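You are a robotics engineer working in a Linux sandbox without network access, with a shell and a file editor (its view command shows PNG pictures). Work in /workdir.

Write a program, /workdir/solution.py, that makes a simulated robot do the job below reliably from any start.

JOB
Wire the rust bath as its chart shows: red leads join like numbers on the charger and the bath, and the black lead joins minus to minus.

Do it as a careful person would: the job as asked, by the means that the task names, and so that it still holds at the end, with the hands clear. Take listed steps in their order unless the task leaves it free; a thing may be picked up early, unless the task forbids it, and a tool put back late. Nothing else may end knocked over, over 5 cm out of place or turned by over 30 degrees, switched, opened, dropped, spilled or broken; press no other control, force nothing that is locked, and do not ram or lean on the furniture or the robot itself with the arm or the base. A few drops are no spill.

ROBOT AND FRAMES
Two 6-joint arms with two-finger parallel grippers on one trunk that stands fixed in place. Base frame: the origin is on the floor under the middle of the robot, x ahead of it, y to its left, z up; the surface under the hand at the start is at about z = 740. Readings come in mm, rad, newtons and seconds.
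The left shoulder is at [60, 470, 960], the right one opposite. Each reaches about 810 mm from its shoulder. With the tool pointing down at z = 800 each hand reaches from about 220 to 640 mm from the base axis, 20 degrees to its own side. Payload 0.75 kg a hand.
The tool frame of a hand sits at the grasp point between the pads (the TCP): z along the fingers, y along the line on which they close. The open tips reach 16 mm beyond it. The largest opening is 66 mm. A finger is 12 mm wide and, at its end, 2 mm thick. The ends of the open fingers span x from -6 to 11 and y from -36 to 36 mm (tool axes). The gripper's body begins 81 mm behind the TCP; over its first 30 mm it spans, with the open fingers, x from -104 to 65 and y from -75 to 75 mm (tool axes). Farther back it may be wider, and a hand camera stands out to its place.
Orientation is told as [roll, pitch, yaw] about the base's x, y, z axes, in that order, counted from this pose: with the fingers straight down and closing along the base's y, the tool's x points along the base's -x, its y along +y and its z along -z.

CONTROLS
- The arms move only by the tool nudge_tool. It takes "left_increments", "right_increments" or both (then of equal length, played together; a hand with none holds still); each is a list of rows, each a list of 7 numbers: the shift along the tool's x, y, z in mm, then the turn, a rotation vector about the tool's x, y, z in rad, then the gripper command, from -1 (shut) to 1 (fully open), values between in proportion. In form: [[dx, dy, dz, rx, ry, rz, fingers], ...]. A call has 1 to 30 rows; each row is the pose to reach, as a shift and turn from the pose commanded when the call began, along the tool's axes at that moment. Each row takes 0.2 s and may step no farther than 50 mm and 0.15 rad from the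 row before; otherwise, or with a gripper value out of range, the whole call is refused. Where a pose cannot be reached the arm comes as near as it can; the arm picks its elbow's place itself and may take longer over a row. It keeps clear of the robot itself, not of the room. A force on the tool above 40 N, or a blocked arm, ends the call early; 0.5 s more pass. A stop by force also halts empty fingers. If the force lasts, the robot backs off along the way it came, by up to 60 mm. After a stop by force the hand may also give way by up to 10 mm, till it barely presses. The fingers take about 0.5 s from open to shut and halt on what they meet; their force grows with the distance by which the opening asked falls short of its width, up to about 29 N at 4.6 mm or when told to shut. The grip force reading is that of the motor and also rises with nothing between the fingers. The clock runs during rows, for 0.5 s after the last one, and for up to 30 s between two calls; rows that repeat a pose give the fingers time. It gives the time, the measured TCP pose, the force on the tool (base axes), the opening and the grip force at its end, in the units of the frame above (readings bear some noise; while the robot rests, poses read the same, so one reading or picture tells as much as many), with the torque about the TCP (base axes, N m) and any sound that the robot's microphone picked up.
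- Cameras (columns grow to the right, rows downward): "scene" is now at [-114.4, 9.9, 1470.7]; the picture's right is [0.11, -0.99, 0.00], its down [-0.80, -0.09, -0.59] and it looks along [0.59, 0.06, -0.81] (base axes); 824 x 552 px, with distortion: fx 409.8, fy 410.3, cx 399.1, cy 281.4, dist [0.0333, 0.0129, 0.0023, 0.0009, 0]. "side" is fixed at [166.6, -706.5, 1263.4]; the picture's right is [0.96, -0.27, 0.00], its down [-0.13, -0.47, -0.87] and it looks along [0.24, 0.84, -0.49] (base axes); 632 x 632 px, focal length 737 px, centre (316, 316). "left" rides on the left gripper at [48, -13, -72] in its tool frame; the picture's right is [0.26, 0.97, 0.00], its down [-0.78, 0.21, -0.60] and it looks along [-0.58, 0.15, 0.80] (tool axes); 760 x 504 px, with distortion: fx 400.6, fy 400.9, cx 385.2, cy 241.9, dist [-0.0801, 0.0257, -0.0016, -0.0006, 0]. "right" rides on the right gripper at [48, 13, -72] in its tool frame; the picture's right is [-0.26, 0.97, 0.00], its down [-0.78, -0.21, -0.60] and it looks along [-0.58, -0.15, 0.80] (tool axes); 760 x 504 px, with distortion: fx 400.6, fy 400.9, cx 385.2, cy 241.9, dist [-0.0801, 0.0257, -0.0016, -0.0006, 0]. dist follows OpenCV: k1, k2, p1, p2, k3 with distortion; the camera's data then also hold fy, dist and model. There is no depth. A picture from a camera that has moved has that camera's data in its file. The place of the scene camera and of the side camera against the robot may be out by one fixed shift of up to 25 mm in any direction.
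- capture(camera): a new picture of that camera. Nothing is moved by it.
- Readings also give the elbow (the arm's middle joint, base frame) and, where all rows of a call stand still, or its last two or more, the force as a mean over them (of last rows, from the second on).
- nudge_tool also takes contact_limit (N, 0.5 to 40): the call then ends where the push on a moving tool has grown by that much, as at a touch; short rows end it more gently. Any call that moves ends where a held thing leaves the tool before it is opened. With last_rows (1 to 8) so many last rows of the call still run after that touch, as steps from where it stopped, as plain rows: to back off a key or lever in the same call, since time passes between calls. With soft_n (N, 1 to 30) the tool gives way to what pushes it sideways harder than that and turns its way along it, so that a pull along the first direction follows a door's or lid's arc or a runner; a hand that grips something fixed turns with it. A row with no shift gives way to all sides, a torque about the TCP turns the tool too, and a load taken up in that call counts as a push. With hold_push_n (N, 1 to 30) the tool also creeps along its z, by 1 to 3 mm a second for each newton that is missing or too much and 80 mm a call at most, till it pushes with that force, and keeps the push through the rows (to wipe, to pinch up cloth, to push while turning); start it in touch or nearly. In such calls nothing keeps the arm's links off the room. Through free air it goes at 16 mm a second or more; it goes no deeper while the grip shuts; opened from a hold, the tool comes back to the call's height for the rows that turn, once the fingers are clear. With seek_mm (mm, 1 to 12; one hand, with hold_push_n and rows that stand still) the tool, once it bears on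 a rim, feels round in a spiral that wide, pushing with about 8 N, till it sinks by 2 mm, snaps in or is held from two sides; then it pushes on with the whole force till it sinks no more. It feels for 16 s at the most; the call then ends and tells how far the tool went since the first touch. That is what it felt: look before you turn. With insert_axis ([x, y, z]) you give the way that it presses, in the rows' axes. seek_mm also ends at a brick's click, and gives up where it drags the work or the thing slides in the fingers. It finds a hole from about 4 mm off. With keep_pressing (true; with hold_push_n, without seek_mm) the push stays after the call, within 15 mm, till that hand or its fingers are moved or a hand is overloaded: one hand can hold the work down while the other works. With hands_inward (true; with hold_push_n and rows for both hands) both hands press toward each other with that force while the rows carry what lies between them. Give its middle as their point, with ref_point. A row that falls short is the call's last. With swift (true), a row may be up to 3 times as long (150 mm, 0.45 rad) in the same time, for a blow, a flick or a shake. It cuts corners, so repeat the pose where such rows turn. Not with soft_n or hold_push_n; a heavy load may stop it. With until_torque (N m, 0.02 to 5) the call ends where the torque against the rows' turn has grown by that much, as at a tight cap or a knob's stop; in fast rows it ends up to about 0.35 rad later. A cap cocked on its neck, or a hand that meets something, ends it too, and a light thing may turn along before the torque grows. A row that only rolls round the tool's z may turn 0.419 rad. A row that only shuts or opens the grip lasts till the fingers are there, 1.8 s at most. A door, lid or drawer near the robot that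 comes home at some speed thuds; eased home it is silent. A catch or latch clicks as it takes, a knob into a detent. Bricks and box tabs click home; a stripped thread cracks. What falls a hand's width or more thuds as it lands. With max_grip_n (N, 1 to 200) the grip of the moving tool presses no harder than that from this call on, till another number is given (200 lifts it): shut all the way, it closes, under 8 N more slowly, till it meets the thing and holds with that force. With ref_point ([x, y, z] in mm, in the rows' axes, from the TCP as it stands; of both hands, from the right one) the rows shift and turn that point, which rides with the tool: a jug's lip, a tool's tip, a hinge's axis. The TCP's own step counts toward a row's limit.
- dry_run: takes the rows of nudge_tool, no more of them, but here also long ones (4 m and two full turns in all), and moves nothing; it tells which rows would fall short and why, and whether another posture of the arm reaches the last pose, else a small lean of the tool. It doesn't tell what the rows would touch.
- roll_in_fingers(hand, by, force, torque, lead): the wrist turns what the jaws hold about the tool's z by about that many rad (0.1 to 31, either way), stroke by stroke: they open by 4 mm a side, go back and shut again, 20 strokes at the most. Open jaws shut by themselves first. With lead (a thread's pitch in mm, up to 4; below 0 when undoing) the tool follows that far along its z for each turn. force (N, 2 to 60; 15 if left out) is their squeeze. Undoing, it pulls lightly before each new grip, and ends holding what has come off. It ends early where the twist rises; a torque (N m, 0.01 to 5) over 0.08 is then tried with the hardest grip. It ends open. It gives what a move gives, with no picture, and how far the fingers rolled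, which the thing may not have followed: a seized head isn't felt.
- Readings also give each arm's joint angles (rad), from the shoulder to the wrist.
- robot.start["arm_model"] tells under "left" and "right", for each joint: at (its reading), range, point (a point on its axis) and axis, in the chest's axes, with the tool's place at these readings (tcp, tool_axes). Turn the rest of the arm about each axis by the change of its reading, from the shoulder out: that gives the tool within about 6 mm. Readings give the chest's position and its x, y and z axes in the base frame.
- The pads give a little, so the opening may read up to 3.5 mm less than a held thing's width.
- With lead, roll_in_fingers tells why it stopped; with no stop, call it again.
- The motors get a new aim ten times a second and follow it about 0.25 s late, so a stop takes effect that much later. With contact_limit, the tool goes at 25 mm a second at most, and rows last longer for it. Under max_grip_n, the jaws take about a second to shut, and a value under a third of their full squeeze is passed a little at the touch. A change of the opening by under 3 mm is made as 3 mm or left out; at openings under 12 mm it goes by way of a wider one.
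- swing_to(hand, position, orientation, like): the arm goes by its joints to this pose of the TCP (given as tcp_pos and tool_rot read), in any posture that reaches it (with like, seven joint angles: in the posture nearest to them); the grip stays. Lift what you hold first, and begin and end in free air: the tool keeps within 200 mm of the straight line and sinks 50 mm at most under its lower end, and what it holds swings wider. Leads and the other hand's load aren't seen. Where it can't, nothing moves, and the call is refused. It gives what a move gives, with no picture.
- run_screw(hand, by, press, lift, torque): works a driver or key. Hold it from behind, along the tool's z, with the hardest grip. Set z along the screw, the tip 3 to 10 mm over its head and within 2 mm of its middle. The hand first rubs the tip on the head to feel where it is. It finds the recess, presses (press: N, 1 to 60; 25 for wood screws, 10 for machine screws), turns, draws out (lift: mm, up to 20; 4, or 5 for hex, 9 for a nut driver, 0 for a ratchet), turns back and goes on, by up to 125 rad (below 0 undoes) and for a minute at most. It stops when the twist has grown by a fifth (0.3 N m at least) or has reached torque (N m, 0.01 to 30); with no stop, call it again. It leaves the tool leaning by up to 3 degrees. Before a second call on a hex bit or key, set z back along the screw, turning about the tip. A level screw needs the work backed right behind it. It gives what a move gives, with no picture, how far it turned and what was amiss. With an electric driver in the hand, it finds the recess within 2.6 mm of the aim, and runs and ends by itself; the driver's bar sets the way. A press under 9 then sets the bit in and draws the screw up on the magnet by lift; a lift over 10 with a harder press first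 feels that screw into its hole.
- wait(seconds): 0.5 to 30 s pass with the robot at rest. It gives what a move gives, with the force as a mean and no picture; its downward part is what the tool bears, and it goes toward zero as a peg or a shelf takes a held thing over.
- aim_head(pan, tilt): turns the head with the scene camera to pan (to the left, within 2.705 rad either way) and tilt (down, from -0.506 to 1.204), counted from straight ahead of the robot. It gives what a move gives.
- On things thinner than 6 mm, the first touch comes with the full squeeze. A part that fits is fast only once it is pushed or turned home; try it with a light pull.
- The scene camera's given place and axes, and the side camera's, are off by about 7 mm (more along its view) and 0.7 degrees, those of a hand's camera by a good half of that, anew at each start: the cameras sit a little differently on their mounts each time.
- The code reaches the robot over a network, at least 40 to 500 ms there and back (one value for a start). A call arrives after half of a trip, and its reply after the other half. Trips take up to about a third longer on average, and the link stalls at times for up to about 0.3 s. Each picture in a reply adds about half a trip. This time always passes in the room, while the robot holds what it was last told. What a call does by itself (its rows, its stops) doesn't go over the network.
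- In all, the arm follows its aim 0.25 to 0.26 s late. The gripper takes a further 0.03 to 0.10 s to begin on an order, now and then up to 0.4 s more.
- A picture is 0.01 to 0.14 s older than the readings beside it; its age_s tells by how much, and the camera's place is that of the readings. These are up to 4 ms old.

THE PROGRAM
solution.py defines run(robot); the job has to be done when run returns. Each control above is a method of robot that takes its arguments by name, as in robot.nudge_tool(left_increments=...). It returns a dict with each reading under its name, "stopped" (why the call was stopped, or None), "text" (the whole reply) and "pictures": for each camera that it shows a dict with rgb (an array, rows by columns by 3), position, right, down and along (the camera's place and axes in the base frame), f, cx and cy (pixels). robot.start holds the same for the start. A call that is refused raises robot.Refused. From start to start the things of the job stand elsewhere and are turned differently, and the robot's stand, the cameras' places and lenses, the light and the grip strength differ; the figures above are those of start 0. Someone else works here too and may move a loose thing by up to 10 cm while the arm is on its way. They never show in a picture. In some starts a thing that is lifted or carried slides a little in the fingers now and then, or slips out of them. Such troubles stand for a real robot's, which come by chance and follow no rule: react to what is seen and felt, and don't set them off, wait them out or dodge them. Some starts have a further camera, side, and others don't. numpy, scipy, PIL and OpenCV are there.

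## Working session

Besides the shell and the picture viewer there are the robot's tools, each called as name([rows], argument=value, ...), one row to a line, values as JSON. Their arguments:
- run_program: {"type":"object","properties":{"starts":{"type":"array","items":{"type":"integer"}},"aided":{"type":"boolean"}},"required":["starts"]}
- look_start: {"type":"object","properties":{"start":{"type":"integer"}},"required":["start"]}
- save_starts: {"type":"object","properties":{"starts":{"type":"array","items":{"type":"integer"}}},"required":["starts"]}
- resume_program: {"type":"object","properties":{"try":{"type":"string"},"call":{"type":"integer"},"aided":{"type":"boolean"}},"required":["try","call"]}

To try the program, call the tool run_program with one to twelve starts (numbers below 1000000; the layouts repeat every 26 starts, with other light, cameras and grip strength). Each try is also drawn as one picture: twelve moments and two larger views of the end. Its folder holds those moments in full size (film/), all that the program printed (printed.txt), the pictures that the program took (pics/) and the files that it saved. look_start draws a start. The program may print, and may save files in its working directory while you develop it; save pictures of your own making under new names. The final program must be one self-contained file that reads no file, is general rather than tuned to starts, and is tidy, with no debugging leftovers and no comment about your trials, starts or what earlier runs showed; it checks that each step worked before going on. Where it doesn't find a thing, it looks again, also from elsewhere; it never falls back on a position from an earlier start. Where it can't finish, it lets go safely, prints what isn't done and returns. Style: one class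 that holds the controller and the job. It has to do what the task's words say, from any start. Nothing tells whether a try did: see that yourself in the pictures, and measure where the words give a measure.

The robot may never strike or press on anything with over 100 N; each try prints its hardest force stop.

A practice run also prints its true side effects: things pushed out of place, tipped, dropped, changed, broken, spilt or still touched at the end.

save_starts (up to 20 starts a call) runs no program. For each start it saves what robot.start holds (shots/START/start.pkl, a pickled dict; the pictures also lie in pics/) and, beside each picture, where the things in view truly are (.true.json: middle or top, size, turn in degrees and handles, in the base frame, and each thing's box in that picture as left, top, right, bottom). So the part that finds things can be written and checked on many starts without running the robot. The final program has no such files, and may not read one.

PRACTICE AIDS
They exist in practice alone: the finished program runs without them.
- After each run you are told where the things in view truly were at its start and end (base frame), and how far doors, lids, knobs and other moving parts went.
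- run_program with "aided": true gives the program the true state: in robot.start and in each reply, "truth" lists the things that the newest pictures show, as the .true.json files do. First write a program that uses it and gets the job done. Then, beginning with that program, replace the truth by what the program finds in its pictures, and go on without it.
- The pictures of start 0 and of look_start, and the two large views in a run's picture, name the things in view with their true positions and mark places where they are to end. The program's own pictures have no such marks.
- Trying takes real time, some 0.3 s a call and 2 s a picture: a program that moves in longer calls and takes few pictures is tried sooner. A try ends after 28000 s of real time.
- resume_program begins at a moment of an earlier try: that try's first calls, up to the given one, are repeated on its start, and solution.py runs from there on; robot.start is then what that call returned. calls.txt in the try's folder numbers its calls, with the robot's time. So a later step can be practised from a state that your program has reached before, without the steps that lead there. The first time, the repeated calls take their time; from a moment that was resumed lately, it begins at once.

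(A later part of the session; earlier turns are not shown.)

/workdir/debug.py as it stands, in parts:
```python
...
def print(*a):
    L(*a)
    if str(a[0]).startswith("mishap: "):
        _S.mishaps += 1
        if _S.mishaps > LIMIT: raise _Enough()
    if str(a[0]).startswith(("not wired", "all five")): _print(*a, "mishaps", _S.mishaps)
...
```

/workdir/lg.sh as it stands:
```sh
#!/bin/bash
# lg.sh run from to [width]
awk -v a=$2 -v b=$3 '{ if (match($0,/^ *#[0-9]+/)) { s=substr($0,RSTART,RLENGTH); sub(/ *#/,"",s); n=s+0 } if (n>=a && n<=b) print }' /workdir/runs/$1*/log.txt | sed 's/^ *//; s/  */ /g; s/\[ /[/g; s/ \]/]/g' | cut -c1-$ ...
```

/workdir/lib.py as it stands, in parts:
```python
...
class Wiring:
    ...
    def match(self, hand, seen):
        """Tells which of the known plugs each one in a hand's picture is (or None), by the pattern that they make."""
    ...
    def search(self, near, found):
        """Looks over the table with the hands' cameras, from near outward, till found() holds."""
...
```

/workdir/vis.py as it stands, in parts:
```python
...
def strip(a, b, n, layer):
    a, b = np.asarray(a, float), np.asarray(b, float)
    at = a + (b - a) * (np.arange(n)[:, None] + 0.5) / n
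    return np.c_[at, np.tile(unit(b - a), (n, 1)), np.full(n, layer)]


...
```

```bash
cd /workdir && cat > tk.py <<'EOF'
import sys,glob,re
for d in sorted(glob.glob('runs/'+sys.argv[1]+'*')):
    L=[l.strip() for l in open(d+'/log.txt')]; out=[]
    for i,t in enumerate(L):
        if t.startswith('take') and t.endswith('True'):
            j=next((k for k in range(i,len(L)) if L[k].startswith(('lower','!!'))),None)
            if j is None or L[j].startswith('!!'): continue
            m=re.match(r'lower \w+ \[(.*?)\] R\[(.*?)\]',L[j]); q=float(m.group(1).split()[-1]); ang=[float(x) for x in m.group(2).split()]
            if abs(ang[2])>30: continue
            k=next(k for k in range(j,len(L)) if L[k].startswith('='))
            o='%.1f'%float(L[k][2:]); 
            for t in L[k+1:k+9]:
                m=re.match(r'#(\d+) t\d+ \w \d+ (?:[cm]\[(.*?)\])? *-> \[(.*?)\].* w ([\d.]+)',t)
                if m:
                    z=float(m.group(3).split()[-1])-q
                    if z<30: o+=' %s%.1f'%('(%.1f)'%(float(m.group(2).split()[-1])-q) if m.group(2) else 'g',z)
                m=re.match(r'held True .* \[(.*?)\] slant ([\d.]+)',t)
                if m: o+=' => %s %d'%(m.group(1).split()[-1],float(m.group(2))); break
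                if t.startswith('!!'): o+=' SLIP'; break
            out.append(o)
    print(d[5:],' | '.join(out[:int(sys.argv[2])]))
EOF
python3 tk.py 032 6
```

```text
032_start0 1.6 (1.5)1.5 (4.5)2.0 g2.9 => 9.9 90 | -1.8 (-1.8)-1.7 (1.3)0.8 g1.1 => 10.2 100 | 1.8 (1.8)1.8 (4.8)4.3 g5.0 => 13.3 87 | 1.9 (1.8)1.8 (4.8)5.2 g5.4 => 13.6 88 | 1.7 (1.7)1.7 (2.6)3.5 g4.0 => 14.4 90 | 2.8 (2.8)2.8 (5.8)2.9 g3.2 => 10.5 89
032_start1 4.8 (4.8)4.8 (5.7)5.1 g5.2 => 10.1 87 | 1.5 (1.5)1.5 (2.7)1.8 g2.4 SLIP | 1.8 (1.8)1.8 (4.0)3.2 g3.8 => 13.1 88 | -0.7 (-0.7)-0.7 (2.3)-0.3 g0.2 => 15.6 125 | 1.9 (1.9)1.9 g1.5 => 11.6 72 | 1.5 (1.5)1.5 (4.5)1.8 g1.9 => 9.4 89
032_start11 4.9 (4.9)4.8 (5.8)4.9 g5.2 => 10.3 90 | 1.5 (1.5)1.5 (2.8)1.7 g2.2 => 12.6 91 | 1.6 (1.6)1.5 (3.9)1.3 g1.7 => 11.7 90 | 1.7 (1.7)1.6 (4.6)3.1 g3.9 => 11.7 91 | 2.0 (2.1)2.2 (5.2)2.0 g2.0 => 9.8 90 | 2.2 (2.2)2.2 (5.2)2.4 g3.1 => 10. 91
032_start12 3.3 (3.3)3.2 (5.7)3.2 g3.5 => 8.5 90 | 1.4 (1.4)1.4 (3.5)1.7 g1.8 => 7.9 99 | 3.6 (3.6)3.6 (5.8)3.6 g3.7 => 8.7 89
032_start17 4.8 (4.8)4.7 g4.4 => 11.6 89 | 2.1 (2.1)2.0 g2.1 => 13.2 91 | 1.6 (1.5)1.5 (3.8)2.6 g3.0 => 12.9 89 | 4.8 (4.8)4.6 g4.3 => 14.3 97
032_start20 1.8 (1.8)1.9 (2.6)2.1 g2.5 => 12.5 89 | 1.5 (1.5)1.5 (4.5)2.1 g2.3 => 10.3 86 | 1.5 (1.5)1.8 (3.9)3.1 g3.4 => 13.6 86 | 1.4 (1.4)1.4 (3.9)1.5 g1.7 => 11.6 91 | 5.9 (5.9)5.8 g5.9 => 9.9 92 | 6.5 (6.5)6.4 g6.2 => 10.2 92
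032_start3 4.9 (4.9)4.8 g4.8 => 11.4 93 | 2.0 (2.0)2.0 (5.0)2.4 g3.0 => 10.6 93 | 2.5 (2.5)2.4 (4.2)2.3 g3.7 => 13.6 93 | 1.4 (1.4)1.3 (4.3)2.8 g2.9 => 10.8 98 | 0.1 (0.1)0.0 (3.0)0.4 g1.2 => 11.6 101
032_start6 5.3 (5.3)5.3 g5.1 => 9. 93 | 1.5 (1.5)1.4 (2.8)1.9 g1.9 => 12.1 94 | 0.5 (0.5)0.5 (3.5)0.5 g0.7 => 10.4 97 | -0.3 (-0.3)-0.4 (2.6)-0.4 g0.8 => 9.6 101 | 1.8 (1.8)1.8 (4.8)1.8 g1.8 => 8.6 88
032_start7 5.2 (5.2)5.2 g5.0 => 12.1 90 | 6.5 (6.5)6.2 g6.6 => 11.3 96 | 3.1 (3.1)3.1 (5.8)2.8 g3.4 SLIP | 0.9 (0.9)0.8 (3.4)0.9 g1.1 => 12. 111 | -0.2 (-0.2)-0.4 (2.6)-0.7 g-0.5 => 9.5 122 | 1.6 (1.6)1.5 (4.5)1.6 g2.5 => 9. 92
032_start9 4.4 (4.4)4.4 (5.9)4.5 g4.8 => 9.2 92 | 1.8 (1.8)1.6 g1.6 => 12.2 92 | 1.7 (1.7)1.7 (4.2)2.0 g2.8 => 12.4 90 | 2.8 (2.8)2.8 (5.8)3.0 g3.3 => 11.3 87 | 5.8 (5.8)5.8 g5.7 => 10.8 87 | 1.6 (1.6)1.6 (2.5)1.8 g2.2 => 14.1 90
```

```bash
cd /workdir && cat > sh.py <<'EOF'
import sys,glob,re
import numpy as np
for d in sorted(glob.glob('runs/'+sys.argv[1]+'*')):
    o=None; held=''
    for l in open(d+'/log.txt'):
        t=l.strip()
        m=re.match(r'held \w+ ([\d.]+) ([\d.]+) \[(.*?)\] slant ([\d.-]+)',t)
        if m: p=m.group(3).split(); held='(%s,%s)%d'%(p[0],p[2],float(m.group(4)))
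        if t.startswith('= sounded'): held+='s'+t.split()[-1].strip(']')
        if t.startswith('insert'): name=t[7]+t.split()[-1][0]
        if t.startswith('press'): top=float(t.split()[1])
        m=re.match(r'#(\d+) t\d+ \w \d+ (.*?)-> \[(.*?)\] F \[(.*?)\] w ([\d.]+)',t)
        if m: pos=np.array(m.group(3).split(),float); n=m.group(1)
        if t.startswith('shove'): o='%s #%s %s %s d%.0f:'%(d[9:].replace('start',''),n,name,held,top-pos[2]); p0=pos; continue
        if o:
            if m:
                F=re.search(r'F(-?\d+)',m.group(2))
                o+=(' F%s:%.0f'%(F.group(1),top-pos[2]) if F else ' [w%s %d,%d,%.0f]'%(m.group(5),*(pos-p0)[:2].round(),top-pos[2]) if 'max_grip' in t else '')+'*'*('snap' in t)
            elif t.startswith('pull_out'): o+=' PULL'
            elif t.startswith(('!!','gap','sweep')): print(o,t[:8]); o=None
EOF
python3 sh.py 032 | cut -c1-330
```

```text
0 #770 b1 (-4.5,17.)0s14.3 d7: [w22.0 0,0,7] [w0.0 -4,-4,1] F4:8 F8:20 F8:28 F14:28 F20:28 F25:28 F29:29 F32:29 PULL [w22.0 -7,-11,28] [w0.0 4,2,-2] !! the p
1 #805 b2 (2.9,16.2)55s d12: [w21.4 0,0,12] [w6.1 0,0,-15] F4:-15 F8:-9 F8:-9 F14:-8 F20:-8 F25:-4* gap
12 #322 cm (8.1,13.9)63s11.7 d11: [w21.7 0,0,11] [w6.1 -1,2,-11] F4:-11 F8:-10 F8:-9 F14:-6 F20:-5 F25:8* !! the l
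17 #364 c2 (2.1,14.3)54s13.9 d10: [w21.6 -2,1,12] [w5.5 4,0,-17] F4:-17 F8:-15 F8:-14 F14:-12 F20:-12 F25:-11 F29:-10 F32:-8 PULL [w22.1 2,-1,-8] [w13.5 1,-1,12] F-2:12 F-5:12 F-8:6 F-11:-15 sweep ch
17 #422 c2 (3.6,15.6)61s16.5 d11: [w21.6 0,1,13] [w3.4 5,-1,-17] F4:-16 F8:-16 F8:-16 F14:-15 F20:-12* gap
17 #587 b2 (-0.7,16.8)28s8.6 d12: [w21.6 -1,0,14] [w0.0 -2,-12,-24] F4:-18 F8:4 F8:21 F14:22 F20:22 F25:22 F29:22 F32:22 PULL [w0.0 -4,-10,21] [w0.0 -2,-7,17] !! the p
20 #604 b2 (3.9,14.2)54s13.2 d13: [w21.6 0,0,14] [w6.1 0,2,-14] F4:-13 F8:-13 F8:-12 F14:-8 F20:2* gap
20 #687 b1 (1.4,11.6)51s10.9 d12: [w21.6 0,0,12] [w5.9 1,0,-16] F4:-16 F8:-16 F8:-16 F14:-11 F20:-11 F25:-5* gap
20 #853 bm (2.7,9.4)44s9.1 d12: [w21.6 0,0,12] [w3.8 0,-1,-21] F4:-18 F8:-19 F8:-19 F14:-18 F20:-18 F25:-16* gap
3 #292 c4 (1.1,18.8)42s13.1 d11: [w22.4 0,1,12] [w0.0 6,-1,-13] F4:-11 F8:-3 F8:6 F14:23 F20:30 F25:29 F29:29 F32:29 PULL [w21.7 3,0,29] [w0.0 5,1,10] !! the p
6 #501 c4 (13.3,18.5)24s9.3 d19: [w21.6 4,4,21] [w0.0 3,-3,-19] F4:-15 F8:-4 F8:6 F14:20 F20:21 F25:21 F29:20 F32:21 PULL [w22.0 1,-1,21] [w0.0 4,-1,10] !! the p
7 #529 c4 (14.6,16.)60s11.6 d18: [w21.7 0,0,18] [w0.0 0,-1,-17] F4:-16 F8:-3 F8:7 F14:21 F20:23 F25:23 F29:23 F32:23 PULL [w0.0 -4,-1,23] [w0.0 -1,2,13] !! the p
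7 #750 c4 (2.1,16.1)54s16.4 d11: [w21.7 0,0,11] [w6.1 5,-2,-17] F4:-17 F8:-16 F8:-16 F14:-15 F20:-10 F25:-8 F29:-5* gap
9 #310 c3 (4.8,19.8)62s19.6 d14: [w21.6 0,0,14] [w5.6 5,-2,-11] F4:-11 F8:-11 F8:-10 F14:-4 F20:-1* gap
9 #389 c2 (0.9,12.)53s13.1 d13: [w21.4 0,0,13] [w5.0 3,0,-17] F4:-18 F8:-18 F8:-18 F14:-17 F20:-16 F25:-15* gap
9 #534 b2 (5.4,11.1)42s10.4 d12: [w22.3 0,-2,15] [w3.2 -2,0,-16] F4:-16 F8:-15 F8:-15 F14:-14 F20:-11* gap
```

```bash
cd /workdir && f(){ ./lg.sh $1 $2 $3 110 | grep -v "^= \(True\|False\|-\?[0-9]\)\|^sight\|^lower\|^dev" | awk '/^#[0-9]+ t/{ if ($0 ~ /F[0-9]+ ->/) {sub(/ t[0-9]+ [lr] [0-9]+/,""); sub(/c\[[^]]*\]/,""); print}; next} {print}' | tr '\n' ';' | sed 's/pic \(left\|right\) true//g; s/slant//g'; echo; echo; }; f 032_start6 443 501; f 032_start17 551 587; f 032_start3 255 292
```

```text
#443  [327.0, 60.0, 806.0] tilt 91 yaw 158.0;held False 0.93 0.79 [0.9 0.3 15.3]  49.0;held True 0.90 0.76 [1. 0.3 15.1]  49.2;insert charger 4;approach charger 4 -0.01;#446  [449.0, 91.0, 929.0] tilt 164 yaw 153.0;held False 0.05 0.00 [1. 0.3 15.1]  49.2;held True 0.08 0.01 [14.5 -0.1 16.6]  71.0;#448  [482.0, 100.0, 871.0] tilt 144 yaw 152.0;held False 0.05 0.00 [1. 0.3 15.1]  49.2;held True 0.12 0.00 [12.1 -0.3 19.2]  25.7;#453  [500.0, 96.0, 850.0] tilt 126 yaw 143.0;held False 0.05 0.06 [1. 0.3 15.]  49.2;held True 0.15 0.20 [15.5 0. 20.3]  30.2;sweep charger 4 -0.01 1;#461  F3 -> [506.2 71.1 868.2] F [-4. 3. 5.] w 13.6 ;#462  F3 -> [506.8 70.4 868.] F [-5. 5. 7.] w 13.6 ;#463  F1 -> [505.9 72.8 867.7] F [0. -5. 4.] w 13.6 ;#464  F1 -> [501. 74. 865.6] F [3. -3. 1.] w 13.6 ;#465  F1 -> [500.1 69.1 866.7] F [-2. 5. 3.] w 13.6 ;#466  F1 -> [501.6 61.1 866.3] F [-5. 7. 4.] w 13.6 ;#467  F1 -> [505.5 56.2 865.2] F [-9. 9. 5.] w 13.6 ;#468  F1 ->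 [511.1 55.9 868.1] F [-10. 7. 7.] w 13.4 ;#469  F1 -> [511.9 58.5 868.2] F [-4. -4. 4.] w 13.4 ;#470  F1 -> [511.7 66.3 868.4] F [-0. -6. 3.] w 13.4 ;#471  F1 -> [506.5 72.6 867.4] F [3. -6. 2.] w 13.6 ;#472  F1 -> [502. 73.3 865.8] F [4. -4. 1.] w 13.6 ;#473  F3 -> [500.7 74.2 863.6] F [-1. -2. 6.] w 13.6 ;#474  F3 -> [501.3 74.5 862.7] F [0. -2. 6.] w 13.6 ;#475  F3 -> [501.6 73.5 861.7] F [-6. 5. 6.] w 13.6 ;#476  F3 -> [501.7 73.4 861.8] F [-3. 2. 6.] w 13.6 ;sound charger 4;#477  [511.0, 92.0, 837.0] tilt 122 yaw 138.0;held False 0.08 0.05 [1. 0.3 15.1]  49.2;held True 0.15 0.12 [13.3 -0.4 18.5]  24.6;= sounded [2.6 -0.4 9.3];press 865.49;#485  F5 -> [512.3 64. 867.9] F [-4. 1. 10.] w 13.6 ;#486  F7 -> [511. 64.1 865.8] F [-6. 3. 9.] w 13.6 ;#487  F7 -> [508.9 64.1 863.] F [-5. -2. 12.] w 13.6 ;#488  F7 -> [506.8 65.3 859.5] F [-4. -1. 10.] w 13.6 ;#489  F7 -> [505.2 65.9 854.5] F [-12. 7. 12.] w 13.6 ;#490  F7 -> [504.2 66.7 848.2] F [-8. -0. 9.] w 13.6 ;#491  F7 -> [505. 64.5 849.2] F [-16. 8. 16.] w 13.6 ;#492  F10 -> [504.4 65.5 847.6] F [-8. 0. 13.] w 13.6 ;#493  F10 -> [504.9 64.4 848.9] F [-14. 8. 18.] w 13.6 ;#494  F12 -> [504. 65.1 847.1] F [-7. -1. 14.] w 13.6 ;#495  F12 -> [505.2 63.8 848.6] F [-15. 8. 21.] w 13.6 ;#496  F15 -> [504.2 64.5 846.9] F [-8. -1. 17.] w 13.6 ;#497  F15 -> [505.1 63.8 848.5] F [-15. 8. 23.] w 13.6 ;#498  F17 -> [504.1 64.7 847.] F [-6. -1. 19.] w 13.6 ;#499  F17 -> [505. 64. 848.1] F [-12. 8. 25.] w 13.6 ;#500  F20 -> [504.6 64.5 846.7] F [-10. 1. 23.] w 13.6 ;shove;

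#551  [336.0, -15.0, 811.0] tilt 90 yaw 151.0;held False 0.77 0.74 [0.5 0.1 14.1]  50.2;held True 0.84 0.94 [-0. 0.4 14.4]  51.8;mount [(array([-1.2, -2.3, 0.8]), np.float64(0.91)), (array([-7.4, -1.1, 5.5]), np.float64(0.94))] offset [arr;trim;insert bath 2;approach bath 2 0.02;#554  [489.0, 66.0, 958.0] tilt 31 yaw 163.0;held False 0.75 0.76 [-0. 0.4 14.3]  51.7;#556  [539.0, 71.0, 915.0] tilt 14 yaw 163.0;held False 0.75 0.64 [-0. 0.2 14.4]  51.8;held True 0.72 0.69 [-0.1 -0. 14.5]  52.3;#558  [556.0, 67.0, 888.0] tilt 0 yaw 164.0;held False 0.75 0.98 [-0. 0.3 14.4]  51.8;sweep bath 2 0.02 1;#565  F3 -> [569.3 68.2 886.7] F [-4. 5. 5.] w 13.5 ;#566  F1 -> [567.8 69.8 886.4] F [6. -7. 2.] w 13.5 ;#567  F1 -> [563. 70.4 886.7] F [3. -2. 1.] w 13.5 ;#568  F1 -> [559.6 63.7 886.6] F [-3. 5. 2.] w 13.5 ;#569  F1 -> [562.4 55. 886.5] F [-4. 5. 4.] w 13.5 ;#570  F1 -> [567.7 51.2 886.6] F [-5. 5. 2.] w 13.5 ;#571  F1 -> [574.8 53.1 886.2] F [-5. 5. 3.] w 13.5 ;#572  F1 -> [576.2 56.2 886.3] F [4. -7. 2.] w 13.5 ;#573  F1 -> [572.3 63.5 883.1] F [5. -10. 0.] w 13.5 ;#574  F1 -> [565.2 65.8 882.2] F [8. -11. -0.] w 13.8 ;#575  F1 -> [560.9 65.4 881.5] F [9. -10. -1.] w 13.8 ;#576  F3 -> [560.4 64.9 881.4] F [-3. 4. 4.] w 13.8 ;sound bath 2;#577  [569.0, 62.0, 868.0] tilt 19 yaw 154.0;held False 0.10 0.13 [-0.1 0.3 14.3]  51.8;held True 0.65 0.29 [-0.7 0.2 16.8]  28.6;= sounded [1.3 -0.6 8.6];press 884.37;#585  F5 -> [576.1 69.1 877.6] F [3. -1. 3.] w 13.5 ;#586  F5 -> [577.8 73.2 871.4] F [3. -2. 4.] w 13.5 ;shove;

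#256  [493.0, 197.0, 852.0] tilt 1 yaw -5.0;held False 0.95 0.88 [3.3 0.2 17.6]  64.3;sweep charger 4 -0.00 1;#264  F3 -> [507.9 170.8 872.4] F [-0. 2. 9.] w 13.3 ;#265  F1 -> [506.6 171.9 871.9] F [4. -4. 2.] w 13.3 ;#266  F1 -> [499.9 171.4 871.4] F [5. -2. 2.] w 13.6 ;#267  F1 -> [498.2 168.8 871.4] F [-4. 6. 7.] w 13.6 ;#268  F1 -> [499.8 162. 869.3] F [-5. 9. 6.] w 13.6 ;#269  F1 -> [508.1 162.1 866.8] F [-6. 10. 7.] w 13.6 ;#270  F1 -> [512.9 163. 865.8] F [-15. 14. 10.] w 13.6 ;#271  F1 -> [512.9 163.1 865.4] F [-12. 2. 5.] w 13.6 ;#272  F1 -> [511.3 164.7 865.9] F [4. -7. -2.] w 13.6 ;#273  F1 -> [504.2 166.4 866.4] F [5. -12. -2.] w 13.6 ;#274  F1 -> [498.3 164.9 865.8] F [6. -7. -1.] w 13.6 ;#275  F3 -> [497.2 164.9 866.] F [1. 0. 6.] w 13.3 ;sound charger 4;#276  [504.0, 180.0, 842.0] tilt 17 yaw -7.0;held False 0.24 0.06 [3.4 0.1 17.6]  64.3;held True 0.94 0.94 [1.1 0.2 18.8]  42.3;= sounded [2.7 -0.3 13.1];press 872.61;#286  F5 -> [514.6 163.3 866.4] F [-0. -1. 8.] w 13.3 ;#287  F5 -> [514.4 163.7 865.3] F [-1. -2. 6.] w 13.3 ;#288  F7 -> [514.4 161. 867.] F [-6. 4. 12.] w 13.6 ;#289  F10 -> [513. 163.9 864.7] F [-1. -1. 10.] w 13.6 ;#290  F10 -> [511.8 160.3 865.4] F [-10. 3. 16.] w 13.6 ;#291  F12 -> [510.7 163.2 861.7] F [-5. -2. 13.] w 13.3 ;shove;
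```

```bash
cd /workdir
./lg.sh 032_start11 681 716 135 | grep -v "^= \|^sight\|^lower\|^held" | awk 'NR<9 || NR>32'; ./lg.sh 032_start1/ 0 0 2>/dev/null; awk '/#969 /,/#985 /' runs/032_start1/log.txt | sed 's/^ *//; s/  */ /g' | grep -v "^dev\|^= " | cut -c1-150 | tail -22
```

```text
#681 pic right true [340.0, -81.0, 799.0] tilt 91 yaw 175.0
insert bath 1
approach bath 1 0.70
#682 t1099 r 16 m[487.2 -75.6 951.6] -> [486.4 -73.9 948.7] F [4. 5. 1.] w 13.7 
#683 t1101 r 5 c[527.2 -75.6 961.6] -> [530. -79.3 968.7] F [-5. -5. -2.] w 13.7 
#684 pic right true [530.0, -76.0, 955.0] tilt 29 yaw -143.0
dev bath [555.8 -63.8 847.5] [1.8 0.3 2.7] d [-4.5 7.5 1.9] score 0.77 [30, 7, 30, 0, 0]
#685 t1103 r 3 m[575.7 -18.9 924.8] -> [577.6 -21.1 924.2] F [-5. -5. 0.] w 13.7 
#707 t1139 r 5 c[596.9 1.3 882.7] F1 -> [594.5 6. 881.2] F [6. 9. 1.] w 13.7 
#708 t1142 r 7 c[594.5 6. 881.2] F3 -> [594.6 7.3 878.9] F [-4. -3. 4.] w 13.7 
#709 t1143 r 4 c[594.5 6. 878.9] F3 -> [594.6 7.2 878.6] F [3. 2. 6.] w 13.7 
sound bath 1
#710 pic right true [597.0, 19.0, 869.0] tilt 15 yaw -135.0
dev bath [560.7 -69.3 843.1] [-0. 0. 0.] d [0.1 0.4 -0.2] score 0.48 [21, 0, 0, 0, 0]
#711 t1146 r 6 c[594.6 7.2 892.9] -> [572.4 -10.1 887.5] F [-3. -4. -1.] w 13.7 
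#712 t1148 r 2 c[604.7 16.7 892.9] -> [571.8 -11.1 885.5] F [-3. -3. -0.] w 13.7 
#713 t1149 r 2 c[604.7 16.7 892.9] -> [572. -11.3 883.5] F [-3. -3. -1.] w 13.7 
#714 t1151 r 2 c[604.7 16.7 892.9] -> [573.4 -12.6 884.9] F [-0. -1. 0.] w 13.7 
#715 t1152 r 3 c[604.7 16.7 892.9] -> [569.7 -14.2 874.8] F [7. 6. -2.] w 13.7 
!! the right arm fell short
!! the right arm fell short
mishap: the right arm fell short
recover
put_back
pull_out
#716 t1154 r 6 c[569.8 -14.2 878.8] F-2 -> [571.3 -14. 881.7] F [0. 0. -0.] w 13.7 
plugs R[ 433 -101 740]100/100 R[ 404 -118 744]100/94 K[ 386 -143 741]59/81 K[ 385 -143 758]74/49 R[681 134 749]56/48
#973 t1296 r 6 c[ 386.1 -141.5 788.1] -> [ 383.5 -143.2 785.3] F [-2. -4. 1.] w 31.0 
#974 t1298 r 2 c[ 386.1 -141.5 788.1] -> [ 386. -141.2 788.3] F [-2. -1. -1.] w 31.0 
#975 pic right true [383.0, -141.0, 748.0] tilt 90 yaw -11.0
plugs K[ 386 -141 741]49/92
#976 t1299 r 4 c[ 386.4 -139.2 765.3] -> [ 387.1 -139.3 765.1] F [-2. -2. 1.] w 31.0 
#977 pic right true [383.0, -141.0, 748.0] tilt 90 yaw -11.0
plugs R[ 404 -115 746]89/72 K[ 386 -140 742]48/90
lower right [ 386.4 -138.1 749.8] R[81. 0. 0.] 6
#978 t1301 r 2 c[ 386.4 -138.1 759.8] -> [ 388.3 -136.8 761.6] F [-1. -2. 1.] w 31.0 
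#979 t1302 r 2 c[ 386.4 -138.1 757.3] -> [ 385.5 -138.2 756.6] F [-3. -2. 1.] w 31.0 
#980 t1303 r 2 c[ 386.4 -138.1 754.8] -> [ 386.1 -138.1 756.3] F [-2. -3. 4.] w 30.7 
#981 t1304 r 2 c[ 386.4 -138.1 752.3] -> [ 386.4 -137.8 756.3] F [-0. -1. 10.] w 31.0 
#982 t1305 r 2 c[ 386.4 -137.8 756.3] -> [ 386.3 -137.8 756.2] F [ 0. -1. 6.] w 31.0 
#983 t1311 r 3 -> [ 386.6 -137.8 756.2] F [3. 2. 7.] w 18.2 {'max_grip_n': 200.0} 
#984 t1314 r 3 -> [ 386.3 -137.7 756.2] F [1. 0. 1.] w 32.3 {'max_grip_n': 200.0} 
!! the fingers did not close on the plug
!! the fingers did not close on the plug
mishap: the fingers did not close on the plug
recover
survey
#985 t1315 r 6 m[ 365.3 -159.1 950. ] -> [ 362.1 -161.4 931. ] F [-1. 0. -1.] w 32.3 
```

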